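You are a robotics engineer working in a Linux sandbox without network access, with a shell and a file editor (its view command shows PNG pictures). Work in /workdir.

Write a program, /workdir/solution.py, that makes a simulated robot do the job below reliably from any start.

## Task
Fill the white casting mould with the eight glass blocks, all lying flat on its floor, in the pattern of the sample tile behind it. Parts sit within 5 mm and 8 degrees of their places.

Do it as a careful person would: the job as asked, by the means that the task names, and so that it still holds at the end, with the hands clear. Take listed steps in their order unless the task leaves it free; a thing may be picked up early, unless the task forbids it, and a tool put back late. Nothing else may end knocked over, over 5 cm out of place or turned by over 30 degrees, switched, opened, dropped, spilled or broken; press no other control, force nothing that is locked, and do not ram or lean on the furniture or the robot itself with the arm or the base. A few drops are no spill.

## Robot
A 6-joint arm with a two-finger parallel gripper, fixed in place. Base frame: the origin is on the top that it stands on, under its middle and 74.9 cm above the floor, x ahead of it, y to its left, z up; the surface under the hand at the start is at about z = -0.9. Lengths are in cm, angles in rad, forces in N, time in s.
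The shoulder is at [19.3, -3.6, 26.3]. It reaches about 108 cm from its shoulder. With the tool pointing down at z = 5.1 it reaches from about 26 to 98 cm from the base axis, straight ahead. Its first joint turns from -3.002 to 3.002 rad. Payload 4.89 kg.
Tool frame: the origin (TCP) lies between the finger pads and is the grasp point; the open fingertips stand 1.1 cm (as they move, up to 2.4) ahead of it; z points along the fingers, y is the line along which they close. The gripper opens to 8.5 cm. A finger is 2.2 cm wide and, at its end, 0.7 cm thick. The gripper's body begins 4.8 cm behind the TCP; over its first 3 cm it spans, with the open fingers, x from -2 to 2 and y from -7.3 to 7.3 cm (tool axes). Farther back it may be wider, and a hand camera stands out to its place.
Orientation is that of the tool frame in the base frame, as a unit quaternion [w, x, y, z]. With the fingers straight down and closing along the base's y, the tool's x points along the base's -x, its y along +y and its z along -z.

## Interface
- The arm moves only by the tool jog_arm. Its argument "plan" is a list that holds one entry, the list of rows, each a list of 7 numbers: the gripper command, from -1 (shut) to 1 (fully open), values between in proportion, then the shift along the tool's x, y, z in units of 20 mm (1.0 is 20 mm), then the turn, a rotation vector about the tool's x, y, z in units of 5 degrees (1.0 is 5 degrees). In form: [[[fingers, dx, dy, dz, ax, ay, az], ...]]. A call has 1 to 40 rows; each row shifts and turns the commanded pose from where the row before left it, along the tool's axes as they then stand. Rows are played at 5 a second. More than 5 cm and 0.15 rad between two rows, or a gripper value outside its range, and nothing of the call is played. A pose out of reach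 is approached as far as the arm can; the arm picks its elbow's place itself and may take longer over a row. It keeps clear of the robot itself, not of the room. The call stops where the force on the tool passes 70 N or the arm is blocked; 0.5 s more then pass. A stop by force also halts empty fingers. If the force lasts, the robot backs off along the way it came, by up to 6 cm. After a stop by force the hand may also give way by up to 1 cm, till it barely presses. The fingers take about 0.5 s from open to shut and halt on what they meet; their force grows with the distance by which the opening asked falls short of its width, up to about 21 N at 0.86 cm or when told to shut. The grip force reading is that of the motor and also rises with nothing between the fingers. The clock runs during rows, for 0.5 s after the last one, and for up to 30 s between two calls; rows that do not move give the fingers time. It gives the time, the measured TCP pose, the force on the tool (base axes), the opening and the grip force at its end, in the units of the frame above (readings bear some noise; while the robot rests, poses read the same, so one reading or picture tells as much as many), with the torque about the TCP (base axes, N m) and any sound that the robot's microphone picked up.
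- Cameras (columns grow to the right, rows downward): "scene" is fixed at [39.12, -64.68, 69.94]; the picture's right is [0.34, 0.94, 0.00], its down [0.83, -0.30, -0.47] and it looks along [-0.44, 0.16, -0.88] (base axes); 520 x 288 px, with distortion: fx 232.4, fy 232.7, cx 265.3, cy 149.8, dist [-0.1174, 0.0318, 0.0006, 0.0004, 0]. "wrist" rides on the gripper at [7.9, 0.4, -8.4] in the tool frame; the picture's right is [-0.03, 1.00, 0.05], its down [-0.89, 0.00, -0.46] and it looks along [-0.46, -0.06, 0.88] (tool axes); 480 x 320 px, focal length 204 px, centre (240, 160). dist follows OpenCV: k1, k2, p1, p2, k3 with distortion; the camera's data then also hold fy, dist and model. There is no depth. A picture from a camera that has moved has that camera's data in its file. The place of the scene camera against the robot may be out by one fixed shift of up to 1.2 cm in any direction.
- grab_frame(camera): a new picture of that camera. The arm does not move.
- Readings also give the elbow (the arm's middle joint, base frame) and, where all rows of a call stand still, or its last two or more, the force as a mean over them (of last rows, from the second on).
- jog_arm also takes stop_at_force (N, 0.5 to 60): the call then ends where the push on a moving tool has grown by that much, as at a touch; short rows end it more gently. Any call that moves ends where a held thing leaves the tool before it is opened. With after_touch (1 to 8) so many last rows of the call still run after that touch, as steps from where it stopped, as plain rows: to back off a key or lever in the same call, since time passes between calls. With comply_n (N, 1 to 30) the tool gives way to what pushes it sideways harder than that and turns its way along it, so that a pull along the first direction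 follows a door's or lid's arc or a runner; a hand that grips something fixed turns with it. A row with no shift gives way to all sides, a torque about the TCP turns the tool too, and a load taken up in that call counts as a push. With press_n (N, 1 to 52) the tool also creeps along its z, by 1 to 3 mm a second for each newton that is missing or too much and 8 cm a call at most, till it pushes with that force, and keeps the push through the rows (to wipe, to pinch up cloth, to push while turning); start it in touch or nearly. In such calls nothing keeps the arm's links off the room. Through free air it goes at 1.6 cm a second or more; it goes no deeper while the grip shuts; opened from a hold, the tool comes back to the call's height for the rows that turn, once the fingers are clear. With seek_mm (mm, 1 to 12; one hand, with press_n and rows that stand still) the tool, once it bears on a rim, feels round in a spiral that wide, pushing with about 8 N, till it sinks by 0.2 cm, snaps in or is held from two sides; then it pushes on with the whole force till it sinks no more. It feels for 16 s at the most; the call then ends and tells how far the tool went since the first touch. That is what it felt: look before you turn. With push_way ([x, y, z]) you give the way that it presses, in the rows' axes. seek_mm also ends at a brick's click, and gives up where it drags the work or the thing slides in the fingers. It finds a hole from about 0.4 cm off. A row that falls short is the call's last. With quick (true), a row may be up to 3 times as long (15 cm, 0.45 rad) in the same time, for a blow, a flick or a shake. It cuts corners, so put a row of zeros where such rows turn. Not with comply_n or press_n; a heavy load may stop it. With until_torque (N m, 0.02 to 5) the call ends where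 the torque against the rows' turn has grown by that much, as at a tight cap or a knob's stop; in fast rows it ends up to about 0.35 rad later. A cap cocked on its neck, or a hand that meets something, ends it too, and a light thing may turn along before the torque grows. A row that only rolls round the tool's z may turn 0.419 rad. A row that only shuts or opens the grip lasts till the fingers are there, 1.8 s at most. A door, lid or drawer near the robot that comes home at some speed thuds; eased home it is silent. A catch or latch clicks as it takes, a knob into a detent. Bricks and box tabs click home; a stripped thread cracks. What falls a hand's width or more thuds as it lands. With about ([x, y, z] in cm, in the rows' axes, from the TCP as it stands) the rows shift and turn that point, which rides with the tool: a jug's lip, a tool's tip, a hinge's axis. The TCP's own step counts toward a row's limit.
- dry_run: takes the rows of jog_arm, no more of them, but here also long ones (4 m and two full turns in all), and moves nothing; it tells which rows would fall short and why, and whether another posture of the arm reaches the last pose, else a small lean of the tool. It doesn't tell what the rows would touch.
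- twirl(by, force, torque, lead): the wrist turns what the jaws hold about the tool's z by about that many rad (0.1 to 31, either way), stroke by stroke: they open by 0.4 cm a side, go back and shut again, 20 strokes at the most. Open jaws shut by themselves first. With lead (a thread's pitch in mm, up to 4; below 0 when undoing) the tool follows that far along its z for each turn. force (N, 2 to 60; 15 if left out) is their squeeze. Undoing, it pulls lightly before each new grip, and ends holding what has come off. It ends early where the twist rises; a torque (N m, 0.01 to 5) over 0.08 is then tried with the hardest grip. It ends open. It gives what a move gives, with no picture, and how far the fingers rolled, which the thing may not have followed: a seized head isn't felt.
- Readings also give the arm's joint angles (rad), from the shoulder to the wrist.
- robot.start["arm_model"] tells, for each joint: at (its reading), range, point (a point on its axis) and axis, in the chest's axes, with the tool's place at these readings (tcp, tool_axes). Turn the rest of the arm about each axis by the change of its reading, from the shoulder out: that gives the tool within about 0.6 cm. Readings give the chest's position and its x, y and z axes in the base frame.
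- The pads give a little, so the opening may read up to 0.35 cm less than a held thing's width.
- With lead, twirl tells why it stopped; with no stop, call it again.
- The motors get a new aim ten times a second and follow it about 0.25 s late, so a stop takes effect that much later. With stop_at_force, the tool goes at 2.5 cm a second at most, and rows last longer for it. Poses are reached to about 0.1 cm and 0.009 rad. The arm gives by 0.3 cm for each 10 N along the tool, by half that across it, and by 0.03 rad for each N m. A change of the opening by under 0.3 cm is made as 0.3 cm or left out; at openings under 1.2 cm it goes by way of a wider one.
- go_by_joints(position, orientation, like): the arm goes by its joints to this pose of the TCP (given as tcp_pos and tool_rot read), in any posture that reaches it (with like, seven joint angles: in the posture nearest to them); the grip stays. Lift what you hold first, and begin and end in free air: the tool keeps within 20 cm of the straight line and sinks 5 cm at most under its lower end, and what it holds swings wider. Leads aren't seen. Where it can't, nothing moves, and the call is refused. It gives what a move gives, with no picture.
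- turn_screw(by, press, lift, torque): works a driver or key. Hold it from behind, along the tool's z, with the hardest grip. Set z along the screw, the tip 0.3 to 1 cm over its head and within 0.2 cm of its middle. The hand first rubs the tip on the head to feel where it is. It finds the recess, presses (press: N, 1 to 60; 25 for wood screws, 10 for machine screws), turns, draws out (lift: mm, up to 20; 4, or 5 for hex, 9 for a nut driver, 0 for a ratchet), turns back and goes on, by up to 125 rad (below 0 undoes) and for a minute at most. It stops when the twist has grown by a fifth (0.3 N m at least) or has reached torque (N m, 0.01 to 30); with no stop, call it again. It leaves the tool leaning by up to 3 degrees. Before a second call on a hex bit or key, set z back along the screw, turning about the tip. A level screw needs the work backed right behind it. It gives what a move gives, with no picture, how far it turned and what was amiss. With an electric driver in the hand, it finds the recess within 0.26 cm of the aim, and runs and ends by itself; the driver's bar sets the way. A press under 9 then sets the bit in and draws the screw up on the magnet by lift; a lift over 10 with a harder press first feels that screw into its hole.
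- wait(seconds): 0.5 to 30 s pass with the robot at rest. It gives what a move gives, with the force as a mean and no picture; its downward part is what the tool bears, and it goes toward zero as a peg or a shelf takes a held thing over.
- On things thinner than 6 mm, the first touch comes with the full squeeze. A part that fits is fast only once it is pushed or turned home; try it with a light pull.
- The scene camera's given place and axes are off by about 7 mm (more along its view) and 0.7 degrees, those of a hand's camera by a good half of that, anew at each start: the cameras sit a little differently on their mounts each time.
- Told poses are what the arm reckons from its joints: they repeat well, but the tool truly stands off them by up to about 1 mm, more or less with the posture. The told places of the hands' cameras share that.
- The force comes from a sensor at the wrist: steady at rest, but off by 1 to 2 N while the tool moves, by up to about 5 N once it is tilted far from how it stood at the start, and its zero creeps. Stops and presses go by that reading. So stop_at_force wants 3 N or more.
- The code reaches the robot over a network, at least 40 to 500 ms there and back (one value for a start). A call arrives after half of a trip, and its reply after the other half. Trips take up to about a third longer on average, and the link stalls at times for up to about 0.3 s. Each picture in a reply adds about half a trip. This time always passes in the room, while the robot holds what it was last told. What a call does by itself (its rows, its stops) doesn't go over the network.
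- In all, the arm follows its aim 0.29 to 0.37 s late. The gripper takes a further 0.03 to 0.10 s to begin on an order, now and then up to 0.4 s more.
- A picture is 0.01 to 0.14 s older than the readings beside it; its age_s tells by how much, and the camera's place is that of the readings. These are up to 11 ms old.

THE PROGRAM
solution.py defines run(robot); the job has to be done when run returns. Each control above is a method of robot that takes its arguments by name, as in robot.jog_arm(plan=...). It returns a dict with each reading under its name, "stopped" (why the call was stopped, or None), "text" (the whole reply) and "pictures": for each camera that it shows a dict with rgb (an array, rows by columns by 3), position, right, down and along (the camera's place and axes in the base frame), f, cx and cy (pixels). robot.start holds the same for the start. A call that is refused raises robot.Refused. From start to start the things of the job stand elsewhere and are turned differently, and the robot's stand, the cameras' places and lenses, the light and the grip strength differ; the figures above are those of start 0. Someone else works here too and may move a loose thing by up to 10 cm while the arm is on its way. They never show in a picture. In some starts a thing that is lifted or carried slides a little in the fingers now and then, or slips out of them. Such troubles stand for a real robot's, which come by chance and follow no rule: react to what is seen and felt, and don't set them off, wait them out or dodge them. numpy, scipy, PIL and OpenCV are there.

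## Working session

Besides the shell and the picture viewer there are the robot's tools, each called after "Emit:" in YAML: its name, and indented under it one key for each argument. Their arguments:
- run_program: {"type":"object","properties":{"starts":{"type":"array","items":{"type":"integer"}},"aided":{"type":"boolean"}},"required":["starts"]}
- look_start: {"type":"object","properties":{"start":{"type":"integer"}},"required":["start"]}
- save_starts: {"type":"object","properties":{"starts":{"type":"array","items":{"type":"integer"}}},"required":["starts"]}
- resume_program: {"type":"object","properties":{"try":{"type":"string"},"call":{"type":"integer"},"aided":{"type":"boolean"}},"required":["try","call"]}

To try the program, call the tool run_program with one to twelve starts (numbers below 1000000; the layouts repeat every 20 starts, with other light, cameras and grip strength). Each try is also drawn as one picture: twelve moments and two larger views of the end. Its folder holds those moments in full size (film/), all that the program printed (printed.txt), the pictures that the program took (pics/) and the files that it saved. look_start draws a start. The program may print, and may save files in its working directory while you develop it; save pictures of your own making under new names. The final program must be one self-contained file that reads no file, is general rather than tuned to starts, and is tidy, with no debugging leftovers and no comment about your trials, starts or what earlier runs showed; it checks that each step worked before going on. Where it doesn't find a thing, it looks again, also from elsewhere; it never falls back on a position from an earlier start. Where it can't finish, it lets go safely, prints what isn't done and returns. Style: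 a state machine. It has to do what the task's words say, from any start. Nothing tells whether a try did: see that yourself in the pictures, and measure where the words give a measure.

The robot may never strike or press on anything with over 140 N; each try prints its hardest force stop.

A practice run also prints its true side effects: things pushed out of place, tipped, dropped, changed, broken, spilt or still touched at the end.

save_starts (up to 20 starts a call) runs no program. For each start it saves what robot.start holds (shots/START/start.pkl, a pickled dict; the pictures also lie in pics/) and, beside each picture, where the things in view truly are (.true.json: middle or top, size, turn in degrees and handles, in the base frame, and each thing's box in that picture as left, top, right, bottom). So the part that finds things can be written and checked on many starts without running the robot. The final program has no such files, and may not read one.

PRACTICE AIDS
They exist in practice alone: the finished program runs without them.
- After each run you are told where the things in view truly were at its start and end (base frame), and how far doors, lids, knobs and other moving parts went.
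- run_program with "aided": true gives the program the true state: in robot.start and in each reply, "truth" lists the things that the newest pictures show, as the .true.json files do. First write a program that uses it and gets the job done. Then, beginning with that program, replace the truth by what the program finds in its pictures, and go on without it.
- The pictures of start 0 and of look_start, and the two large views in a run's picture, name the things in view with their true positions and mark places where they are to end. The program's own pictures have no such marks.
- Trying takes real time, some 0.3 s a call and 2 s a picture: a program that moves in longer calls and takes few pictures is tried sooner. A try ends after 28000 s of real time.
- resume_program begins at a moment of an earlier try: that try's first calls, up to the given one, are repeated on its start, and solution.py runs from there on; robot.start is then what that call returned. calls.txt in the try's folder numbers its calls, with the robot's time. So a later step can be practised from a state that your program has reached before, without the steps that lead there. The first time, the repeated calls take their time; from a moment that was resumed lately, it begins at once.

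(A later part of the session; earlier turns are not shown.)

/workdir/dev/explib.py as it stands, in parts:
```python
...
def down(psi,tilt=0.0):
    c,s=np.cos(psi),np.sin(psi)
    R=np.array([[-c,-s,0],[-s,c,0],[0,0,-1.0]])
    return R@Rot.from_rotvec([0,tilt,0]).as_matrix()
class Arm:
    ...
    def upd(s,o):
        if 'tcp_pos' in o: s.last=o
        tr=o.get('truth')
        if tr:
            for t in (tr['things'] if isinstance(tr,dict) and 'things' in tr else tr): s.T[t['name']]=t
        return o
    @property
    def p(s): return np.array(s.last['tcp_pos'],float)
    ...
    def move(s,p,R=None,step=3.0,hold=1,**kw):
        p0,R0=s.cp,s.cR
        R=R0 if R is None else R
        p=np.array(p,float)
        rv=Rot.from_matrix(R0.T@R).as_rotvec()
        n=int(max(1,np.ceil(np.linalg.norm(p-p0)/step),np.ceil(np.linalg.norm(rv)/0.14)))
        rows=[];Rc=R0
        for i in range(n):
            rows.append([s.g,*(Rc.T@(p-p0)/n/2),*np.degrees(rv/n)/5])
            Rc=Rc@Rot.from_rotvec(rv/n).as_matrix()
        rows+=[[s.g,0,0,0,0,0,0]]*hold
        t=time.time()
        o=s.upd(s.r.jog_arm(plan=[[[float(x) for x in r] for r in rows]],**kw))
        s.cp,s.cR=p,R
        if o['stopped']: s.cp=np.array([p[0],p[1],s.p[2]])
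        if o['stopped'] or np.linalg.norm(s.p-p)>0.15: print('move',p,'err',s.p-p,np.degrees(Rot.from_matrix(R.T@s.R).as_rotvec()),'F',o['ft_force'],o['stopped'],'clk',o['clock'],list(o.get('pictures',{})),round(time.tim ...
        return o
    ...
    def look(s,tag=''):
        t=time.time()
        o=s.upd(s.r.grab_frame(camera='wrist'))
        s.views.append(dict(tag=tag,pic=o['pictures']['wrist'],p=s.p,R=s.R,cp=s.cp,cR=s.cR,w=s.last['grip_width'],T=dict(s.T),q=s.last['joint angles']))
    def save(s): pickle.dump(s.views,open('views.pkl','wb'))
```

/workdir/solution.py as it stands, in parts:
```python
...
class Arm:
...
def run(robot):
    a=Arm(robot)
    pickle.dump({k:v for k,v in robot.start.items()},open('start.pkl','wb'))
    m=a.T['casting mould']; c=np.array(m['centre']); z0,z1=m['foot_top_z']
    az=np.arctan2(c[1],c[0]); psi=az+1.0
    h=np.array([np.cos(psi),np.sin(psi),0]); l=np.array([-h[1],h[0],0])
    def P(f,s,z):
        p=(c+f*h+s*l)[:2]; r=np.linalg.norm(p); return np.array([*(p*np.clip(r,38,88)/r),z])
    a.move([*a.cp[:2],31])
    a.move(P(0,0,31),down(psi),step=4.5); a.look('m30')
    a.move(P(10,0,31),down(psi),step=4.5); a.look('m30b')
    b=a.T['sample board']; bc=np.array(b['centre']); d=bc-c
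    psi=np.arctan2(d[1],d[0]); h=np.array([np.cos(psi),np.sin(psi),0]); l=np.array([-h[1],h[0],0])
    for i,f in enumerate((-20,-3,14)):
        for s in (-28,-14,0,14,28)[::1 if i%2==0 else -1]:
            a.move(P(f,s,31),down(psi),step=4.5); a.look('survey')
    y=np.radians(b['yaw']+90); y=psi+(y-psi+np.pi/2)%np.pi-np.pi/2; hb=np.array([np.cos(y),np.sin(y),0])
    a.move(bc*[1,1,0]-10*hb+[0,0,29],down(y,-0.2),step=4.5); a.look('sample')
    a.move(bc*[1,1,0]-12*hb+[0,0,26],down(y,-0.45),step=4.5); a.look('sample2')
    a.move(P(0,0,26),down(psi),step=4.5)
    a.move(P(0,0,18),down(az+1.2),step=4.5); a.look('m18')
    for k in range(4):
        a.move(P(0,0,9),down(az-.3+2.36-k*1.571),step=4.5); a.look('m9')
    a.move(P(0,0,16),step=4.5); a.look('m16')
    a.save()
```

```bash
cd /workdir; python3 - <<'EOF'
import pickle,numpy as np,json
from scipy.spatial.transform import Rotation as Rot
np.set_printoptions(precision=3,suppress=True,linewidth=200)
for i in range(20):
    d=pickle.load(open(f'shots/{i}/start.pkl','rb')); j=np.array(d['arm_model']['point'][0])
    T={}
    for c in ('wrist','scene'):
        for t in json.load(open(f'shots/{i}/pics/000_{c}.true.json'))['things']: T[t['name']]=t
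    r={n[:3]:round(float(np.linalg.norm((np.array(t['centre'])-j)[:2])),1) for n,t in T.items() if 'block' in n or 'mould' in n}
    dm=max(np.linalg.norm(np.array(t['centre'])-T['casting mould']['centre']) for n,t in T.items() if 'block' in n)
    print(i,j,d['pictures']['scene']['position'],r,round(dm,1))
V=pickle.load(open('runs/006_start3/views.pkl','rb'))
print([(v['tag'],v['T']['casting mould']['centre'][0]) for v in V])
for s in (1,2):
  V=pickle.load(open(f'runs/006_start{s}/views.pkl','rb'))
  A0=None
  for v in V:
    w=v['pic'];A=np.array([w['right'],w['down'],w['along']]).T
    M=v['cR'].T@A
    if A0 is None: A0=M
    print(v['tag'],v['p']-v['cp'],v['cR'].T@(w['position']-v['cp']),v['cR'].T@(w['position']-v['p']),np.degrees(Rot.from_matrix(M@A0.T).as_rotvec()),np.degrees(Rot.from_matrix(v['cR'].T@v['R']).as_rotvec()))
EOF
grep -n "" runs/006_start0/calls.txt | sed -n 12,26p | cut -c1-400
```

```text
0 [6. 0. 0.] [ 39.12 -64.68  69.94] {'cas': 56.3, 'blu': 33.3, 'tea': 79.5, 'gre': 39.7, 'ora': 76.6, 'yel': 45.0, 'pur': 62.9, 'red': 68.5, 'bla': 53.6} 32.7
1 [6. 0. 0.] [  5.44 -48.97  70.95] {'cas': 60.7, 'blu': 34.5, 'tea': 80.2, 'gre': 36.3, 'ora': 89.2, 'yel': 43.7, 'pur': 68.1, 'red': 76.6, 'bla': 45.0} 28.7
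2 [6. 0. 0.] [ 4.96 48.54 70.27] {'cas': 55.6, 'blu': 34.5, 'tea': 76.9, 'gre': 43.9, 'ora': 87.6, 'yel': 56.1, 'pur': 68.1, 'red': 69.3, 'bla': 52.0} 32.0
3 [6. 0. 0.] [ 6.21 63.75 71.42] {'cas': 64.3, 'blu': 36.9, 'tea': 85.2, 'gre': 56.6, 'ora': 94.4, 'yel': 49.0, 'pur': 81.7, 'red': 78.3, 'bla': 44.4} 30.1
4 [6. 0. 0.] [ 21.93 -65.33  69.85] {'cas': 64.5, 'blu': 51.5, 'tea': 86.2, 'gre': 57.1, 'ora': 98.0, 'yel': 62.4, 'pur': 73.9, 'red': 80.5, 'bla': 54.6} 33.5
5 [6. 0. 0.] [ 39.45 -64.66  69.86] {'cas': 57.4, 'blu': 33.2, 'tea': 76.6, 'gre': 41.1, 'ora': 85.2, 'yel': 41.4, 'pur': 59.0, 'red': 71.4, 'bla': 44.4} 31.5
6 [6. 0. 0.] [  5.89 -49.53  54.58] {'cas': 66.7, 'blu': 49.3, 'tea': 89.8, 'gre': 52.2, 'ora': 97.1, 'yel': 52.2, 'pur': 69.3, 'red': 83.5, 'bla': 59.4} 30.4
7 [6. 0. 0.] [  6.02 -64.27  54.18] {'cas': 60.5, 'blu': 46.4, 'tea': 82.2, 'gre': 49.4, 'ora': 79.0, 'yel': 50.9, 'pur': 69.6, 'red': 78.6, 'bla': 56.7} 25.5
8 [6. 0. 0.] [  6.41 -49.36  54.54] {'cas': 60.7, 'blu': 43.4, 'tea': 83.7, 'gre': 43.7, 'ora': 92.9, 'yel': 48.9, 'pur': 74.2, 'red': 79.4, 'bla': 41.8} 33.3
9 [6. 0. 0.] [  6.36 -64.38  54.49] {'cas': 65.0, 'blu': 44.1, 'tea': 86.3, 'gre': 53.0, 'ora': 89.8, 'yel': 51.4, 'pur': 83.2, 'red': 81.4, 'bla': 57.0} 27.7
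10 [6. 0. 0.] [ 23.37 -49.48  54.38] {'cas': 66.0, 'blu': 47.1, 'tea': 89.9, 'gre': 44.7, 'ora': 89.2, 'yel': 53.6, 'pur': 69.0, 'red': 79.9, 'bla': 67.3} 26.9
11 [6. 0. 0.] [ 21.9  -64.69  70.55] {'cas': 66.8, 'blu': 47.2, 'tea': 84.1, 'gre': 49.4, 'ora': 99.0, 'yel': 69.3, 'pur': 84.2, 'red': 75.2, 'bla': 59.6} 32.5
12 [6. 0. 0.] [  6.47 -64.82  71.  ] {'cas': 58.4, 'blu': 35.1, 'tea': 76.0, 'gre': 43.7, 'ora': 89.0, 'yel': 59.0, 'pur': 69.8, 'red': 73.5, 'bla': 61.5} 32.7
13 [6. 0. 0.] [  5.31 -65.77  70.76] {'cas': 64.4, 'blu': 34.2, 'tea': 83.0, 'gre': 51.2, 'ora': 92.9, 'yel': 46.3, 'pur': 63.1, 'red': 83.6, 'bla': 49.4} 34.4
14 [6. 0. 0.] [ 40.88 -63.94  70.56] {'cas': 61.1, 'blu': 36.5, 'tea': 76.8, 'gre': 48.4, 'ora': 81.6, 'yel': 56.0, 'pur': 61.6, 'red': 76.3, 'bla': 39.5} 33.3
15 [6. 0. 0.] [ 22.22 -64.92  70.44] {'cas': 65.8, 'blu': 40.2, 'tea': 89.6, 'gre': 48.5, 'ora': 99.7, 'yel': 53.7, 'pur': 80.7, 'red': 85.8, 'bla': 67.7} 34.6
16 [6. 0. 0.] [  6.63 -64.59  55.34] {'cas': 58.6, 'blu': 43.8, 'tea': 74.1, 'gre': 40.1, 'ora': 88.7, 'yel': 42.9, 'pur': 72.3, 'red': 76.6, 'bla': 34.0} 30.1
17 [6. 0. 0.] [ 38.91 -65.08  53.9 ] {'cas': 58.4, 'blu': 42.0, 'tea': 75.5, 'gre': 46.0, 'ora': 92.0, 'yel': 62.9, 'pur': 73.2, 'red': 73.4, 'bla': 53.7} 33.8
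18 [6. 0. 0.] [40.37 48.51 55.43] {'cas': 58.9, 'blu': 42.7, 'tea': 81.0, 'gre': 50.9, 'ora': 93.6, 'yel': 49.1, 'pur': 66.1, 'red': 75.7, 'bla': 46.5} 34.7
19 [6. 0. 0.] [39.01 63.38 55.14] {'cas': 59.5, 'blu': 32.7, 'tea': 75.3, 'gre': 44.4, 'ora': 88.0, 'yel': 46.0, 'pur': 67.6, 'red': 74.5, 'bla': 56.0} 30.9
[('m30', 67.6), ('m30b', 67.6), ('survey', 67.6), ('survey', 67.6), ('survey', 67.6), ('survey', 67.6), ('survey', 67.6), ('survey', 67.6), ('survey', 67.6), ('survey', 67.6), ('survey', 67.6), ('survey', 67.6), ('survey', 67.6), ('survey', 67.6), ('survey', 67.6), ('survey', 67.6), ('survey', 67.6), ('sample', 67.6), ('sample2', 67.6), ('m18', 67.6), ('m9', 69.6), ('m9', 69.6), ('m9', 69.6), ('m9', 69.6), ('m16', 69.6)]
m30 [-0.02 -0.06 -0.03] [ 7.946  0.527 -8.23 ] [ 7.921  0.585 -8.26 ] [ 0. -0. -0.] [ 0.12  -0.109  0.092]
m30b [-0.012  0.015  0.02 ] [ 7.943  0.582 -8.28 ] [ 7.933  0.566 -8.26 ] [-0.019  0.023  0.011] [ 0.006 -0.114 -0.023]
survey [-0.042 -0.005  0.02 ] [ 7.969  0.616 -8.27 ] [ 7.927  0.612 -8.25 ] [-0.03   0.012  0.127] [ 0.012 -0.114  0.145]
survey [-0.012  0.015  0.02 ] [ 7.949  0.571 -8.26 ] [ 7.94   0.554 -8.24 ] [0.042 0.012 0.144] [ 0.126 -0.102  0.145]
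survey [-0.013 -0.015 -0.01 ] [ 7.935  0.589 -8.25 ] [ 7.92   0.601 -8.26 ] [0.035 0.02  0.116] [ 0.126 -0.102  0.145]
survey [0.037 0.045 0.02 ] [ 7.89  0.61 -8.27] [ 7.936  0.573 -8.25 ] [0.024 0.012 0.132] [ 0.126 -0.102  0.145]
survey [ 0.019 -0.036 -0.02 ] [ 7.923  0.544 -8.26 ] [ 7.934  0.583 -8.28 ] [0.013 0.025 0.145] [ 0.126 -0.102  0.145]
survey [ 0.053 -0.012  0.01 ] [ 7.9    0.584 -8.28 ] [ 7.949  0.607 -8.27 ] [0.019 0.03  0.128] [ 0.012 -0.114  0.145]
survey [-0.007 -0.012 -0.04 ] [ 7.965  0.567 -8.22 ] [ 7.955  0.577 -8.26 ] [-0.039  0.001  0.122] [ 0.012 -0.114  0.145]
survey [-0.016 -0.022 -0.03 ] [ 7.947  0.553 -8.25 ] [ 7.926  0.571 -8.28 ] [-0.046 -0.011  0.117] [-0.102 -0.126  0.145]
survey [-0.006 -0.032  0.01 ] [ 7.954  0.565 -8.26 ] [ 7.941  0.595 -8.25 ] [-0.017 -0.006  0.134] [ 0.012 -0.114  0.145]
survey [ 0.033 -0.028  0.03 ] [ 7.917  0.551 -8.29 ] [ 7.943  0.585 -8.26 ] [-0.042  0.003  0.136] [ 0.012 -0.114  0.145]
survey [ 0.016 -0.015  0.04 ] [ 7.912  0.563 -8.28 ] [ 7.924  0.581 -8.24 ] [-0.022  0.027  0.122] [ 0.012 -0.114  0.145]
survey [0.01 0.   0.05] [ 7.949  0.607 -8.29 ] [ 7.959  0.609 -8.24 ] [ 0.013 -0.007  0.138] [ 0.126 -0.102  0.145]
survey [0.06 0.02 0.01] [ 7.89   0.595 -8.26 ] [ 7.953  0.587 -8.25 ] [ 0.014 -0.018  0.12 ] [ 0.126 -0.102  0.145]
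survey [ 0.05 -0.04  0.01] [ 7.897  0.565 -8.29 ] [ 7.937  0.614 -8.28 ] [ 0.019 -0.026  0.13 ] [ 0.126 -0.102  0.145]
survey [-0.011  0.06   0.   ] [ 7.941  0.646 -8.3  ] [ 7.943  0.585 -8.3  ] [ 0.005 -0.026  0.097] [ 0.012 -0.114  0.145]
sample [ 0.027 -0.044  0.04 ] [ 7.939  0.526 -8.292] [ 7.945  0.577 -8.253] [-0.15  -0.014  0.109] [-0.132 -0.195  0.078]
sample2 [0.004 0.016 0.   ] [ 7.947  0.572 -8.259] [ 7.958  0.561 -8.264] [-0.093  0.031  0.018] [-0.149 -0.183 -0.004]
m18 [ 0.02 -0.03  0.01] [ 7.946  0.523 -8.29 ] [ 7.956  0.558 -8.28 ] [-0.198  0.076  0.155] [-0.21  -0.147  0.144]
m9 [ 0.09 -0.01 -0.03] [ 7.905  0.498 -8.26 ] [ 7.932  0.584 -8.29 ] [ 0.014  0.113 -0.119] [ 0.159 -0.033 -0.004]
m9 [ 0.08 -0.01 -0.05] [ 7.885  0.625 -8.22 ] [ 7.963  0.602 -8.27 ] [0.158 0.102 0.011] [ 0.112 -0.024 -0.031]
m9 [ 0.08 -0.03 -0.07] [ 7.92   0.652 -8.21 ] [ 7.915  0.567 -8.28 ] [ 0.234  0.023 -0.207] [ 0.221 -0.129 -0.186]
m9 [ 0.07 -0.05 -0.04] [ 7.999  0.583 -8.25 ] [ 7.915  0.565 -8.29 ] [ 0.209 -0.028 -0.212] [ 0.224 -0.047 -0.167]
m16 [ 0.04 -0.01 -0.03] [ 8.006  0.547 -8.27 ] [ 7.965  0.554 -8.3  ] [ 0.204 -0.025 -0.25 ] [ 0.224 -0.047 -0.167]
m30 [-0.07  0.    0.01] [ 8.094 -0.329 -8.31 ] [ 8.028 -0.354 -8.3  ] [-0.  0.  0.] [ 0.246 -0.071  0.167]
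m30b [0.001 0.001 0.   ] [ 8.023 -0.344 -8.33 ] [ 8.025 -0.345 -8.33 ] [ 0.029  0.057 -0.002] [ 0.359 -0.051  0.167]
survey [-0.101  0.009  0.02 ] [ 8.111 -0.333 -8.32 ] [ 8.038 -0.404 -8.3  ] [-0.298  0.01   0.025] [-0.069 -0.147  0.302]
survey [-0.075  0.049 -0.01 ] [ 8.065 -0.318 -8.29 ] [ 8.038 -0.404 -8.3  ] [-0.264  0.033  0.037] [ 0.039 -0.108  0.302]
survey [-0.078  0.04  -0.02 ] [ 8.051 -0.329 -8.31 ] [ 8.017 -0.409 -8.33 ] [-0.234  0.037  0.027] [0.    0.    0.302]
survey [-0.031  0.1    0.   ] [ 7.983 -0.319 -8.32 ] [ 8.023 -0.416 -8.32 ] [-0.225  0.063  0.036] [0.    0.    0.302]
survey [-0.006  0.077  0.   ] [ 8.001 -0.348 -8.33 ] [ 8.045 -0.411 -8.33 ] [-0.242  0.068  0.013] [0.    0.    0.302]
survey [ 0.019  0.042 -0.03 ] [ 7.991 -0.376 -8.29 ] [ 8.032 -0.396 -8.32 ] [-0.291  0.045  0.013] [-0.108 -0.039  0.302]
survey [-0.047 -0.013  0.02 ] [ 8.03  -0.414 -8.33 ] [ 7.986 -0.434 -8.31 ] [-0.304  0.01   0.037] [-0.069 -0.147  0.302]
survey [-0.004  0.016  0.01 ] [ 8.029 -0.403 -8.32 ] [ 8.037 -0.418 -8.31 ] [-0.325  0.003  0.037] [-0.069 -0.147  0.302]
survey [-0.07  -0.034 -0.01 ] [ 8.085 -0.397 -8.27 ] [ 8.009 -0.415 -8.28 ] [-0.321  0.002  0.05 ] [-0.069 -0.147  0.302]
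survey [-0.077 -0.064  0.04 ] [ 8.128 -0.439 -8.36 ] [ 8.028 -0.438 -8.32 ] [-0.319  0.011  0.027] [-0.069 -0.147  0.302]
survey [-0.065 -0.04   0.02 ] [ 8.097 -0.42  -8.33 ] [ 8.022 -0.431 -8.31 ] [-0.287  0.003  0.003] [-0.108 -0.039  0.302]
survey [-0.056 -0.047 -0.02 ] [ 8.095 -0.431 -8.28 ] [ 8.022 -0.431 -8.3  ] [-0.244 -0.011  0.031] [ 0.039 -0.108  0.302]
survey [-0.03   0.003  0.   ] [ 8.072 -0.398 -8.32 ] [ 8.051 -0.419 -8.32 ] [-0.266 -0.012  0.01 ] [ 0.039 -0.108  0.302]
survey [-0.003  0.004 -0.02 ] [ 8.066 -0.402 -8.3  ] [ 8.067 -0.406 -8.32 ] [-0.294 -0.026  0.028] [ 0.039 -0.108  0.302]
survey [-0.036  0.014 -0.03 ] [ 8.058 -0.434 -8.29 ] [ 8.039 -0.468 -8.32 ] [-0.294 -0.016  0.025] [ 0.039 -0.108  0.302]
sample [-0.017 -0.034 -0.03 ] [ 8.08  -0.467 -8.26 ] [ 8.045 -0.444 -8.283] [-0.292 -0.184 -0.038] [-0.1   -0.202  0.177]
sample2 [-0.024 -0.019  0.03 ] [ 8.046 -0.401 -8.34 ] [ 8.032 -0.395 -8.3  ] [-0.266 -0.097 -0.039] [ 0.026 -0.258  0.23 ]
m18 [-0.01 -0.04  0.01] [ 8.073 -0.464 -8.3  ] [ 8.043 -0.436 -8.29 ] [-0.29  -0.093 -0.143] [-0.078 -0.142  0.088]
m9 [-0.04  0.01 -0.03] [ 8.035 -0.359 -8.27 ] [ 8.039 -0.4   -8.3  ] [-0.028 -0.053 -0.193] [ 0.236 -0.099  0.032]
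m9 [-0.03  0.   -0.03] [ 8.033 -0.441 -8.29 ] [ 8.003 -0.437 -8.32 ] [-0.194  0.138 -0.086] [0.    0.    0.113]
m9 [-0.03  0.   -0.05] [ 7.98  -0.455 -8.28 ] [ 7.985 -0.425 -8.33 ] [-0.158  0.149 -0.079] [-0.162  0.012  0.095]
m9 [-0.03  0.   -0.01] [ 7.957 -0.413 -8.34 ] [ 7.986 -0.417 -8.35 ] [-0.067  0.182 -0.231] [ 0.131  0.22  -0.025]
m16 [-0.05  0.05  0.01] [ 7.928 -0.469 -8.36 ] [ 7.985 -0.427 -8.35 ] [-0.055  0.189 -0.297] [ 0.131  0.22  -0.139]
12:12 12.9 s jog_arm
13:13 13.0 s grab_frame
14:14 14.0 s jog_arm
15:15 14.1 s grab_frame
16:16 16.1 s jog_arm
17:17 16.2 s grab_frame
18:18 17.6 s jog_arm
19:19 17.8 s grab_frame
20:20 19.6 s jog_arm
21:21 19.7 s grab_frame
22:22 21.5 s jog_arm
23:23 21.6 s grab_frame
24:24 23.0 s jog_arm
25:25 23.1 s grab_frame
26:26 24.4 s jog_arm
```

```bash
cd /workdir; python3 - <<'EOF'
s=open('dev/explib.py').read()
s=s.replace("        return o\n    def grip","        if np.linalg.norm(s.p-p)>0.3: s.cp,s.cR=s.p,s.R\n        return o\n    def grip")
s=s.replace("if o['stopped'] or np.linalg.norm(s.p-p)>0.15: print('move',p,","if o['stopped'] or np.linalg.norm(s.p-p)>0.3: print('move',p,{k:v for k,v in o.items() if k not in s.r.start and 'allow' not in k},")
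open('dev/explib.py','w').write(s)
old=open('solution.py').read()
run=old[old.index('def run'):].replace("np.clip(r,38,88)","np.clip(r,44,86)")
run=run.replace("    a.save()\n","""    if abs(c[0]-62.2)<.3:
        a.move(P(0,0,7),down(psi)); a.look('fine0')
        for k in range(3):
          for i in range(12):
            sg=1 if i<7 else -1
            if k<2: a.move(a.cp+np.eye(3)[k]*0.02*sg,hold=0)
            else: a.move(a.cp,Rot.from_rotvec([0,0,np.radians(.1*sg)]).as_matrix()@a.cR,hold=0)
            a.look('fine')
        for i in range(8):
            a.move(a.cp+[0,0,(-1)**i],hold=0); a.look('fine')
    a.save()
""")
open('solution.py','w').write(s+run)
EOF
```

```text
(no output)
```

Emit:
run_program:
  starts: [10,11,12,13,14,15,16,17,18,19]
  aided: true

```text
start 10: the program ran to its end; ended at 116 s after 142 calls; force stops 0; side effects: none; picture: runs/007_start10/film.png
truly, at the start (base frame, cm): casting mould middle [62.2, -34.6, 0.2], turned -62.0 degrees; blue glass block middle [48.0, -21.4, 0.1], turned 17.0 degrees; teal glass block middle [83.5, -45.5, 0.1], turned -44.0 degrees; green glass block middle [38.9, -30.2, 0.1], turned -108.0 degrees; orange glass block middle [72.4, -59.5, 0.1], turned -110.0 degrees; yellow glass block middle [56.1, -19.0, 0.1], turned -22.0 degrees; purple glass block middle [51.2, -52.1, 0.1], turned -107.0 degrees; red glass block middle [69.3, -48.7, 0.1], turned -43.0 degrees; black glass block middle [72.5, -10.3, 0.1], turned 167.0 degrees; sample board middle [79.3, -20.1, 7.0], turned -66.0 degrees; powder stock jar middle [40.9, -8.2, 4.9], turned 179.0 degrees; pen pot middle [69.5, 4.4, 4.1], turned 104.0 degrees
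truly, at the end (base frame, cm): casting mould middle [62.2, -34.6, 0.2], turned -62.0 degrees; blue glass block middle [48.0, -21.4, 0.1], turned 17.0 degrees; teal glass block middle [83.5, -45.5, 0.1], turned -44.0 degrees; green glass block middle [38.9, -30.2, 0.1], turned -108.0 degrees; orange glass block middle [72.4, -59.5, 0.1], turned -110.0 degrees; yellow glass block middle [56.1, -19.0, 0.1], turned -22.0 degrees; purple glass block middle [51.2, -52.1, 0.1], turned -107.0 degrees; red glass block middle [69.3, -48.7, 0.1], turned -43.0 degrees; black glass block middle [72.5, -10.3, 0.1], turned 167.0 degrees; sample board middle [79.3, -20.1, 7.0], turned -66.0 degrees; powder stock jar middle [40.9, -8.2, 4.9], turned 179.0 degrees; pen pot middle [69.5, 4.4, 4.1], turned 104.0 degrees
move [ 62.2 -34.6   7. ] {'out of reach, approached as far as the arm can': 'row 6 (row 6: joint 6 at its end (1 is at the shoulder); short by 0.5 cm and 0.14 rad)'} err [-0.21 -0.1   6.49] [  -0.078   -0.168 -100.696] F [-0.1, -0.2, 0.1] None clk 60.3 [] 0.88

start 11: the program ran to its end; ended at 56 s after 52 calls; force stops 0; side effects: none; picture: runs/007_start11/film.png
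truly, at the start (base frame, cm): casting mould middle [23.5, -64.5, 1.0], turned -102.0 degrees; blue glass block middle [31.9, -39.5, 0.9], turned -52.0 degrees; teal glass block middle [30.4, -80.5, 0.9], turned 54.0 degrees; green glass block middle [17.7, -48.0, 0.9], turned -106.0 degrees; orange glass block middle [37.6, -93.8, 0.9], turned -58.0 degrees; yellow glass block middle [42.1, -59.2, 0.9], turned -70.0 degrees; purple glass block middle [21.4, -82.8, 0.9], turned -130.0 degrees; red glass block middle [36.7, -68.7, 0.9], turned 127.0 degrees; black glass block middle [45.6, -44.5, 0.9], turned 142.0 degrees; pen pot middle [55.0, -28.7, 5.1], turned 40.0 degrees; sample board middle [54.8, -63.6, 7.9], turned -65.0 degrees; blue glass puck middle [40.0, -19.3, 0.8], turned -121.0 degrees; clay pot middle [26.6, -19.6, 2.4], turned -106.0 degrees; small spray bottle middle [46.3, -83.7, 10.6], turned 157.0 degrees; support bar middle [29.5, -7.9, 0.5], turned 4.0 degrees
truly, at the end (base frame, cm): casting mould middle [23.5, -64.5, 1.0], turned -102.0 degrees; blue glass block middle [31.9, -39.5, 0.9], turned -52.0 degrees; teal glass block middle [30.4, -80.5, 0.9], turned 54.0 degrees; green glass block middle [17.7, -48.0, 0.9], turned -106.0 degrees; orange glass block middle [37.6, -93.8, 0.9], turned -58.0 degrees; yellow glass block middle [42.1, -59.2, 0.9], turned -70.0 degrees; purple glass block middle [21.4, -82.8, 0.9], turned -130.0 degrees; red glass block middle [36.7, -68.7, 0.9], turned 127.0 degrees; black glass block middle [45.6, -44.5, 0.9], turned 142.0 degrees; kitchen roll middle [1.6, -68.9, 11.4], turned 124.0 degrees; small spray bottle middle [46.3, -83.7, 10.6], turned 157.0 degrees; sample board middle [54.8,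 -63.6, 7.9], turned -65.0 degrees
truly, parts that move: small spray bottle trigger turns from 0 (shut) to 20 (open) degrees: -0 at the start, -0 to -0 on the way, -0 at the end
move [  3.199 -43.884  31.   ] {'out of reach, approached as far as the arm can': "row 2 (row 2: the arm would meet the robot's body; short by 0.6 cm and 0.0 rad)"} err [-0.029 -0.636  0.03 ] [ 0.118 -0.227 -0.186] F [-0.7, 0.2, 0.5] None clk 15.0 [] 0.67

start 12: the program ran to its end; ended at 56 s after 52 calls; force stops 0; side effects: none; picture: runs/007_start12/film.png
truly, at the start (base frame, cm): casting mould middle [60.6, -20.6, 0.8], turned -25.0 degrees; blue glass block middle [41.1, 1.1, 0.7], turned 85.0 degrees; teal glass block middle [80.3, -15.9, 0.7], turned 142.0 degrees; green glass block middle [46.7, -15.8, 0.7], turned -69.0 degrees; orange glass block middle [92.4, -21.2, 0.7], turned -141.0 degrees; yellow glass block middle [65.0, -0.3, 0.7], turned 8.0 degrees; purple glass block middle [65.8, -36.0, 0.7], turned -110.0 degrees; red glass block middle [75.2, -24.7, 0.7], turned -39.0 degrees; black glass block middle [66.4, 11.6, 0.7], turned -130.0 degrees
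truly, at the end (base frame, cm): casting mould middle [60.6, -20.6, 0.8], turned -25.0 degrees; blue glass block middle [41.1, 1.1, 0.7], turned 85.0 degrees; teal glass block middle [80.3, -15.9, 0.7], turned 142.0 degrees; green glass block middle [46.7, -15.8, 0.7], turned -69.0 degrees; orange glass block middle [92.4, -21.2, 0.7], turned -141.0 degrees; yellow glass block middle [65.0, -0.3, 0.7], turned 8.0 degrees; purple glass block middle [65.8, -36.0, 0.7], turned -110.0 degrees; red glass block middle [75.2, -24.7, 0.7], turned -39.0 degrees; black glass block middle [66.4, 11.6, 0.7], turned -130.0 degrees; powder stock jar middle [82.1, -45.6, 5.4], turned 134.0 degrees; sample board middle [82.3, 5.2, 8.1], turned -72.0 degrees

start 13: the program ran to its end; ended at 61 s after 52 calls; force stops 0; side effects: none; picture: runs/007_start13/film.png
truly, at the start (base frame, cm): casting mould middle [15.6, -63.7, 1.1], turned -121.0 degrees; blue glass block middle [22.4, -30.0, 1.0], turned 44.0 degrees; teal glass block middle [32.2, -78.8, 1.0], turned 41.0 degrees; green glass block middle [5.8, -51.2, 1.0], turned -143.0 degrees; orange glass block middle [1.7, -92.8, 1.0], turned -140.0 degrees; yellow glass block middle [20.0, -44.1, 1.0], turned -50.0 degrees; purple glass block middle [1.2, -62.9, 1.0], turned -169.0 degrees; red glass block middle [9.7, -83.5, 1.0], turned -116.0 degrees; black glass block middle [28.2, -44.1, 1.0], turned 149.0 degrees; sample board middle [35.9, -63.6, 8.1], turned -87.0 degrees; pen pot middle [52.1, -43.0, 5.1], turned 57.0 degrees; clay pot middle [22.2, -19.0, 2.5], turned -103.0 degrees; small spray bottle middle [-13.8, -59.1, 10.5], turned -46.0 degrees; blue glass puck middle [31.9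, -15.8, 0.9], turned -98.0 degrees
truly, at the end (base frame, cm): casting mould middle [15.6, -63.7, 1.1], turned -121.0 degrees; blue glass block middle [22.4, -30.0, 1.0], turned 44.0 degrees; teal glass block middle [32.2, -78.8, 1.0], turned 41.0 degrees; green glass block middle [5.8, -51.2, 1.0], turned -143.0 degrees; orange glass block middle [1.7, -92.8, 1.0], turned -140.0 degrees; yellow glass block middle [20.0, -44.1, 1.0], turned -50.0 degrees; purple glass block middle [1.2, -62.9, 1.0], turned -169.0 degrees; red glass block middle [9.7, -83.5, 1.0], turned -116.0 degrees; black glass block middle [28.2, -44.1, 1.0], turned 149.0 degrees; sample board middle [35.9, -63.6, 8.1], turned -87.0 degrees; small spray bottle middle [-13.8, -59.1, 10.5], turned -46.0 degrees; pen pot middle [52.1, -43.0, 5.1], turned 57.0 degrees
truly, parts that move: small spray bottle trigger turns from 0 (shut) to 20 (open) degrees: -0 at the start, -0 to -0 on the way, -0 at the end
move [ -4.4   -63.799  31.   ] {'out of reach, approached as far as the arm can': "row 4 (row 4: the arm would meet the robot's body; short by 3.4 cm and 0.0 rad)"} err [-0.05  -3.341  0.03 ] [ 0.115 -0.114  0.053] F [0.0, -0.4, 0.1] None clk 12.3 [] 1.07
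move [ -4.469 -49.799  31.   ] {'out of reach, approached as far as the arm can': "row 1 (row 1: the arm would meet the robot's body; short by 4.3 cm and 0.0 rad)"} err [  0.009 -17.341   0.01 ] [ 0.    -0.115  0.053] F [-0.2, -0.5, 0.0] None clk 13.8 [] 0.62
move [ -5.533 -43.651  31.   ] {'out of reach, approached as far as the arm can': "row 1 (row 1: the arm would meet the robot's body; short by 3.9 cm and 0.0 rad)"} err [  1.073 -23.489   0.01 ] [ 0.    -0.115  0.053] F [0.0, -0.7, 0.2] None clk 15.3 [] 0.64
move [ 14.496 -41.544  31.   ] {'out of reach, approached as far as the arm can': "row 1 (row 1: the arm would meet the robot's body; short by 3.9 cm and 0.0 rad)"} err [-18.866 -25.446   0.01 ] [ 0.    -0.115  0.053] F [0.2, -0.5, -0.1] None clk 16.7 [] 0.84
move [ 12.531 -49.715  31.   ] {'out of reach, approached as far as the arm can': "row 1 (row 1: the arm would meet the robot's body; short by 3.7 cm and 0.0 rad)"} err [-16.611 -17.035  -0.03 ] [ 0.    -0.115  0.053] F [-0.1, -0.1, -0.1] None clk 18.2 [] 0.55

start 14: the program ran to its end; ended at 59 s after 52 calls; force stops 0; side effects: none; picture: runs/007_start14/film.png
truly, at the start (base frame, cm): casting mould middle [53.1, -38.9, 0.5], turned -66.0 degrees; blue glass block middle [36.8, -19.5, 0.4], turned 83.0 degrees; teal glass block middle [76.0, -31.7, 0.4], turned 107.0 degrees; green glass block middle [45.4, -28.1, 0.4], turned -122.0 degrees; orange glass block middle [59.7, -61.4, 0.4], turned 13.0 degrees; yellow glass block middle [58.7, -19.0, 0.4], turned -25.0 degrees; purple glass block middle [41.3, -50.5, 0.4], turned -134.0 degrees; red glass block middle [65.9, -47.2, 0.4], turned -85.0 degrees; black glass block middle [44.9, -6.6, 0.4], turned -151.0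 degrees; kitchen roll middle [37.1, -71.1, 10.9], turned 75.0 degrees
truly, at the end (base frame, cm): casting mould middle [53.1, -38.9, 0.5], turned -66.0 degrees; blue glass block middle [36.8, -19.5, 0.4], turned 83.0 degrees; teal glass block middle [76.0, -31.7, 0.4], turned 107.0 degrees; green glass block middle [45.4, -28.1, 0.4], turned -122.0 degrees; orange glass block middle [59.7, -61.4, 0.4], turned 13.0 degrees; yellow glass block middle [58.7, -19.0, 0.4], turned -25.0 degrees; purple glass block middle [41.3, -50.5, 0.4], turned -134.0 degrees; red glass block middle [65.9, -47.2, 0.4], turned -85.0 degrees; black glass block middle [44.9, -6.6, 0.4], turned -151.0 degrees; sample board middle [72.2, -14.4, 7.6], turned -41.0 degrees; kitchen roll middle [37.1, -71.1, 10.9], turned 75.0 degrees
truly, parts that move: small spray bottle trigger turns from 0 (shut) to 20 (open) degrees: -0 at the start, -0 to -0 on the way, -0 at the end

start 15: the program ran to its end; ended at 56 s after 52 calls; force stops 0; side effects: none; picture: runs/007_start15/film.png
truly, at the start (base frame, cm): casting mould middle [18.2, -64.7, 0.9], turned -68.0 degrees; blue glass block middle [23.2, -36.3, 0.8], turned -37.0 degrees; teal glass block middle [39.4, -83.1, 0.8], turned 53.0 degrees; green glass block middle [22.1, -45.8, 0.8], turned 5.0 degrees; orange glass block middle [16.1, -99.2, 0.8], turned -81.0 degrees; yellow glass block middle [28.9, -48.6, 0.8], turned -76.0 degrees; purple glass block middle [13.0, -80.4, 0.8], turned 147.0 degrees; red glass block middle [26.9, -83.2, 0.8], turned 88.0 degrees; black glass block middle [50.0, -51.5, 0.8], turned 163.0 degrees; kitchen roll middle [-1.3, -86.8, 11.3], turned -35.0 degrees
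truly, at the end (base frame, cm): casting mould middle [18.2, -64.7, 0.9], turned -68.0 degrees; blue glass block middle [23.2, -36.3, 0.8], turned -37.0 degrees; teal glass block middle [39.4, -83.1, 0.8], turned 53.0 degrees; green glass block middle [22.1, -45.8, 0.8], turned 5.0 degrees; orange glass block middle [16.1, -99.2, 0.8], turned -81.0 degrees; yellow glass block middle [28.9, -48.6, 0.8], turned -76.0 degrees; purple glass block middle [13.0, -80.4, 0.8], turned 147.0 degrees; red glass block middle [26.9, -83.2, 0.8], turned 88.0 degrees; black glass block middle [50.0, -51.5, 0.8], turned 163.0 degrees; sample board middle [42.4, -66.3, 7.9], turned -66.0 degrees; kitchen roll middle [-1.3, -86.8, 11.3], turned -35.0 degrees
truly, parts that move: small spray bottle trigger turns from 0 (shut) to 20 (open) degrees: -0 at the start, -0 to -0 on the way, -0 at the end
move [ -1.756 -63.381  31.   ] {'out of reach, approached as far as the arm can': "row 4 (row 4: the arm would meet the robot's body; short by 1.2 cm and 0.0 rad)"} err [-0.134 -1.169  0.01 ] [-0.004 -0.114 -0.231] F [0.3, 0.5, 0.1] None clk 11.4 [] 0.87
move [ -0.833 -49.411  31.   ] {'out of reach, approached as far as the arm can': "row 1 (row 1: the arm would meet the robot's body; short by 3.8 cm and 0.0 rad)"} err [ -1.047 -15.159   0.   ] [-0.118 -0.111 -0.231] F [0.2, 0.1, 0.1] None clk 12.5 [] 0.49
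move [  0.113 -44.     31.   ] {'out of reach, approached as far as the arm can': "row 1 (row 1: the arm would meet the robot's body; short by 4.1 cm and 0.0 rad)"} err [ -2.003 -20.57    0.   ] [-0.118 -0.111 -0.231] F [0.1, -0.1, 0.0] None clk 13.7 [] 0.53

start 16: the program ran to its end; ended at 58 s after 52 calls; force stops 0; side effects: none; picture: runs/007_start16/film.png
truly, at the start (base frame, cm): casting mould middle [39.7, -48.0, 0.9], turned -63.0 degrees; blue glass block middle [45.0, -20.0, 0.8], turned 9.0 degrees; teal glass block middle [57.3, -53.5, 0.8], turned 129.0 degrees; green glass block middle [30.5, -31.8, 0.8], turned -75.0 degrees; orange glass block middle [57.7, -72.1, 0.8], turned 54.0 degrees; yellow glass block middle [36.7, -30.0, 0.8], turned -79.0 degrees; purple glass block middle [38.2, -64.7, 0.8], turned -97.0 degrees; red glass block middle [47.8, -64.2, 0.8], turned -82.0 degrees; black glass block middle [34.5, -18.5, 0.8], turned 173.0 degrees; clay pot middle [28.9, -5.6, 2.1], turned -26.0 degrees; sample board middle [66.0, -34.8, 8.0], turned -98.0 degrees; blue glass puck middle [42.3, -0.3, 0.7], turned -23.0 degrees; pen pot middle [63.0, -6.8, 4.8], turned 87.0 degrees; support bar middle [27.2, 7.3, 0.4], turned 15.0 degrees
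truly, at the end (base frame, cm): casting mould middle [39.7, -48.0, 0.9], turned -63.0 degrees; blue glass block middle [45.0, -20.0, 0.8], turned 9.0 degrees; teal glass block middle [57.3, -53.5, 0.8], turned 129.0 degrees; green glass block middle [30.5, -31.8, 0.8], turned -75.0 degrees; orange glass block middle [57.7, -72.1, 0.8], turned 54.0 degrees; yellow glass block middle [36.7, -30.0, 0.8], turned -79.0 degrees; purple glass block middle [38.2, -64.7, 0.8], turned -97.0 degrees; red glass block middle [47.8, -64.2, 0.8], turned -82.0 degrees; black glass block middle [34.5, -18.5, 0.8], turned 173.0 degrees; sample board middle [66.0, -34.8, 8.0], turned -98.0 degrees; powder stock jar middle [30.3, -80.5, 5.6], turned 68.0 degrees

start 17: the program ran to its end; ended at 75 s after 52 calls; force stops 0; side effects: none; picture: runs/007_start17/film.png
truly, at the start (base frame, cm): casting mould middle [21.7, -56.3, 0.9], turned -106.0 degrees; blue glass block middle [20.6, -39.4, 0.8], turned -7.0 degrees; teal glass block middle [39.9, -67.5, 0.8], turned 106.0 degrees; green glass block middle [25.8, -41.5, 0.8], turned -79.0 degrees; orange glass block middle [36.1, -86.9, 0.8], turned 83.0 degrees; yellow glass block middle [38.3, -54.0, 0.8], turned -77.0 degrees; purple glass block middle [17.0, -72.4, 0.8], turned 152.0 degrees; red glass block middle [27.4, -70.2, 0.8], turned -96.0 degrees; black glass block middle [37.3, -43.6, 0.8], turned 163.0 degrees; kitchen roll middle [-6.3, -75.4, 11.2], turned -14.0 degrees
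truly, at the end (base frame, cm): casting mould middle [21.7, -56.3, 0.9], turned -106.0 degrees; blue glass block middle [20.6, -39.4, 0.8], turned -7.0 degrees; teal glass block middle [39.9, -67.5, 0.8], turned 106.0 degrees; green glass block middle [25.8, -41.5, 0.8], turned -79.0 degrees; orange glass block middle [36.1, -86.9, 0.8], turned 83.0 degrees; yellow glass block middle [38.3, -54.0, 0.8], turned -77.0 degrees; purple glass block middle [17.0, -72.4, 0.8], turned 152.0 degrees; red glass block middle [27.4, -70.2, 0.8], turned -96.0 degrees; black glass block middle [37.3, -43.6, 0.8], turned 163.0 degrees; sample board middle [54.0, -51.8, 8.3], turned -83.0 degrees; kitchen roll middle [-6.3, -75.4, 11.2], turned -14.0 degrees
move [ -0.04  -45.194  31.   ] {'out of reach, approached as far as the arm can': "row 4 (row 4: the arm would meet the robot's body; short by 0.7 cm and 0.0 rad)"} err [ 0.1   -0.696 -0.03 ] [ 0.122 -0.106  0.25 ] F [0.6, -0.6, 0.1] None clk 17.8 [] 0.97
move [ -2.765 -43.913  31.   ] {'out of reach, approached as far as the arm can': "row 1 (row 1: the arm would meet the robot's body; short by 3.3 cm and 0.0 rad)"} err [ 2.735 -1.907 -0.01 ] [ 0.008 -0.114  0.25 ] F [0.4, -0.6, 0.0] None clk 19.6 [] 0.64
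move [ 20.081 -39.151  31.   ] {'out of reach, approached as far as the arm can': "row 1 (row 1: the arm would meet the robot's body; short by 3.8 cm and 0.0 rad)"} err [-19.731  -6.549  -0.05 ] [ 0.008 -0.114  0.25 ] F [-0.2, -0.5, 0.2] None clk 21.5 [] 0.69

start 18: the program ran to its end; ended at 77 s after 52 calls; force stops 0; side effects: none; picture: runs/007_start18/film.png
truly, at the start (base frame, cm): casting mould middle [37.8, -49.6, 1.2], turned -90.0 degrees; blue glass block middle [28.8, -36.1, 1.1], turned 1.0 degrees; teal glass block middle [54.4, -64.9, 1.1], turned 94.0 degrees; green glass block middle [21.4, -48.5, 1.1], turned 164.0 degrees; orange glass block middle [58.4, -77.5, 1.1], turned -100.0 degrees; yellow glass block middle [40.6, -34.8, 1.1], turned 26.0 degrees; purple glass block middle [26.6, -62.8, 1.1], turned -125.0 degrees; red glass block middle [42.2, -66.5, 1.1], turned -51.0 degrees; black glass block middle [45.5, -24.6, 1.1], turned -150.0 degrees; pen pot middle [65.1, -15.5, 5.2], turned 123.0 degrees; blue glass puck middle [42.5, 0.1, 0.9], turned -57.0 degrees; sample board middle [62.5, -44.6, 8.8], turned -85.0 degrees
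truly, at the end (base frame, cm): casting mould middle [37.8, -49.6, 1.2], turned -90.0 degrees; blue glass block middle [28.8, -36.1, 1.1], turned 1.0 degrees; teal glass block middle [54.4, -64.9, 1.1], turned 94.0 degrees; green glass block middle [21.4, -48.5, 1.1], turned 164.0 degrees; orange glass block middle [58.4, -77.5, 1.1], turned -100.0 degrees; yellow glass block middle [40.6, -34.8, 1.1], turned 26.0 degrees; purple glass block middle [26.6, -62.8, 1.1], turned -125.0 degrees; red glass block middle [42.2, -66.5, 1.1], turned -51.0 degrees; black glass block middle [45.5, -24.6, 1.1], turned -150.0 degrees; sample board middle [62.5, -44.6, 8.8], turned -85.0 degrees; clay pot middle [29.2, -9.3, 2.3], turned -126.0 degrees

start 19: the program ran to its end; ended at 61 s after 52 calls; force stops 0; side effects: none; picture: runs/007_start19/film.png
truly, at the start (base frame, cm): casting mould middle [19.3, -58.0, 0.3], turned -107.0 degrees; blue glass block middle [23.9, -27.4, 0.2], turned -51.0 degrees; teal glass block middle [23.4, -73.3, 0.2], turned 71.0 degrees; green glass block middle [2.1, -44.2, 0.2], turned 176.0 degrees; orange glass block middle [18.0, -87.2, 0.2], turned 158.0 degrees; yellow glass block middle [23.1, -42.7, 0.2], turned -69.0 degrees; purple glass block middle [-0.1, -67.3, 0.2], turned 102.0 degrees; red glass block middle [14.6, -74.0, 0.2], turned 50.0 degrees; black glass block middle [34.1, -48.4, 0.2], turned 117.0 degrees; leaflet middle [64.8, 10.2, 12.6], turned -103.0 degrees; blue glass puck middle [39.9, -18.4, 0.1], turned -144.0 degrees; support bar middle [33.0, 2.8, -0.3], turned -9.0 degrees
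truly, at the end (base frame, cm): casting mould middle [19.3, -58.0, 0.3], turned -107.0 degrees; blue glass block middle [23.9, -27.4, 0.2], turned -51.0 degrees; teal glass block middle [23.4, -73.3, 0.2], turned 71.0 degrees; green glass block middle [2.1, -44.2, 0.2], turned 176.0 degrees; orange glass block middle [18.0, -87.2, 0.2], turned 158.0 degrees; yellow glass block middle [23.1, -42.7, 0.2], turned -69.0 degrees; purple glass block middle [-0.1, -67.3, 0.2], turned 102.0 degrees; red glass block middle [14.6, -74.0, 0.2], turned 50.0 degrees; black glass block middle [34.1, -48.4, 0.2], turned 117.0 degrees; sample board middle [39.6, -66.0, 7.4], turned -104.0 degrees
move [ -4.44  -63.692  31.   ] {'out of reach, approached as far as the arm can': "row 3 (row 3: the arm would meet the robot's body; short by 2.2 cm and 0.0 rad)"} err [-2.11  -5.288 -0.11 ] [0.021 0.113 0.054] F [0.1, -0.3, 0.4] None clk 12.5 [] 0.75
move [  0.693 -50.667  31.   ] {'out of reach, approached as far as the arm can': "row 1 (row 1: the arm would meet the robot's body; short by 3.9 cm and 0.0 rad)"} err [ -7.253 -18.333  -0.11 ] [0.021 0.113 0.054] F [-0.2, -0.2, 0.3] None clk 13.8 [] 0.56
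move [  6.73  -43.482  31.   ] {'out of reach, approached as far as the arm can': "row 1 (row 1: the arm would meet the robot's body; short by 4.1 cm and 0.0 rad)"} err [-13.29  -25.518  -0.11 ] [0.021 0.113 0.054] F [0.2, -0.2, 0.3] None clk 15.0 [] 0.58
move [ 17.895 -40.197  31.   ] {'out of reach, approached as far as the arm can': "row 1 (row 1: the arm would meet the robot's body; short by 4.2 cm and 0.0 rad)"} err [-24.455 -28.803  -0.11 ] [0.021 0.113 0.054] F [-0.2, 0.0, 0.6] None clk 16.3 [] 0.59
move [ 28.841 -33.23   31.   ] {'out of reach, approached as far as the arm can': "row 1 (row 1: the arm would meet the robot's body; short by 3.9 cm and 0.0 rad)"} err [-35.191 -35.6    -0.1  ] [0.021 0.113 0.054] F [0.0, -0.4, 0.0] None clk 17.6 [] 0.57
```

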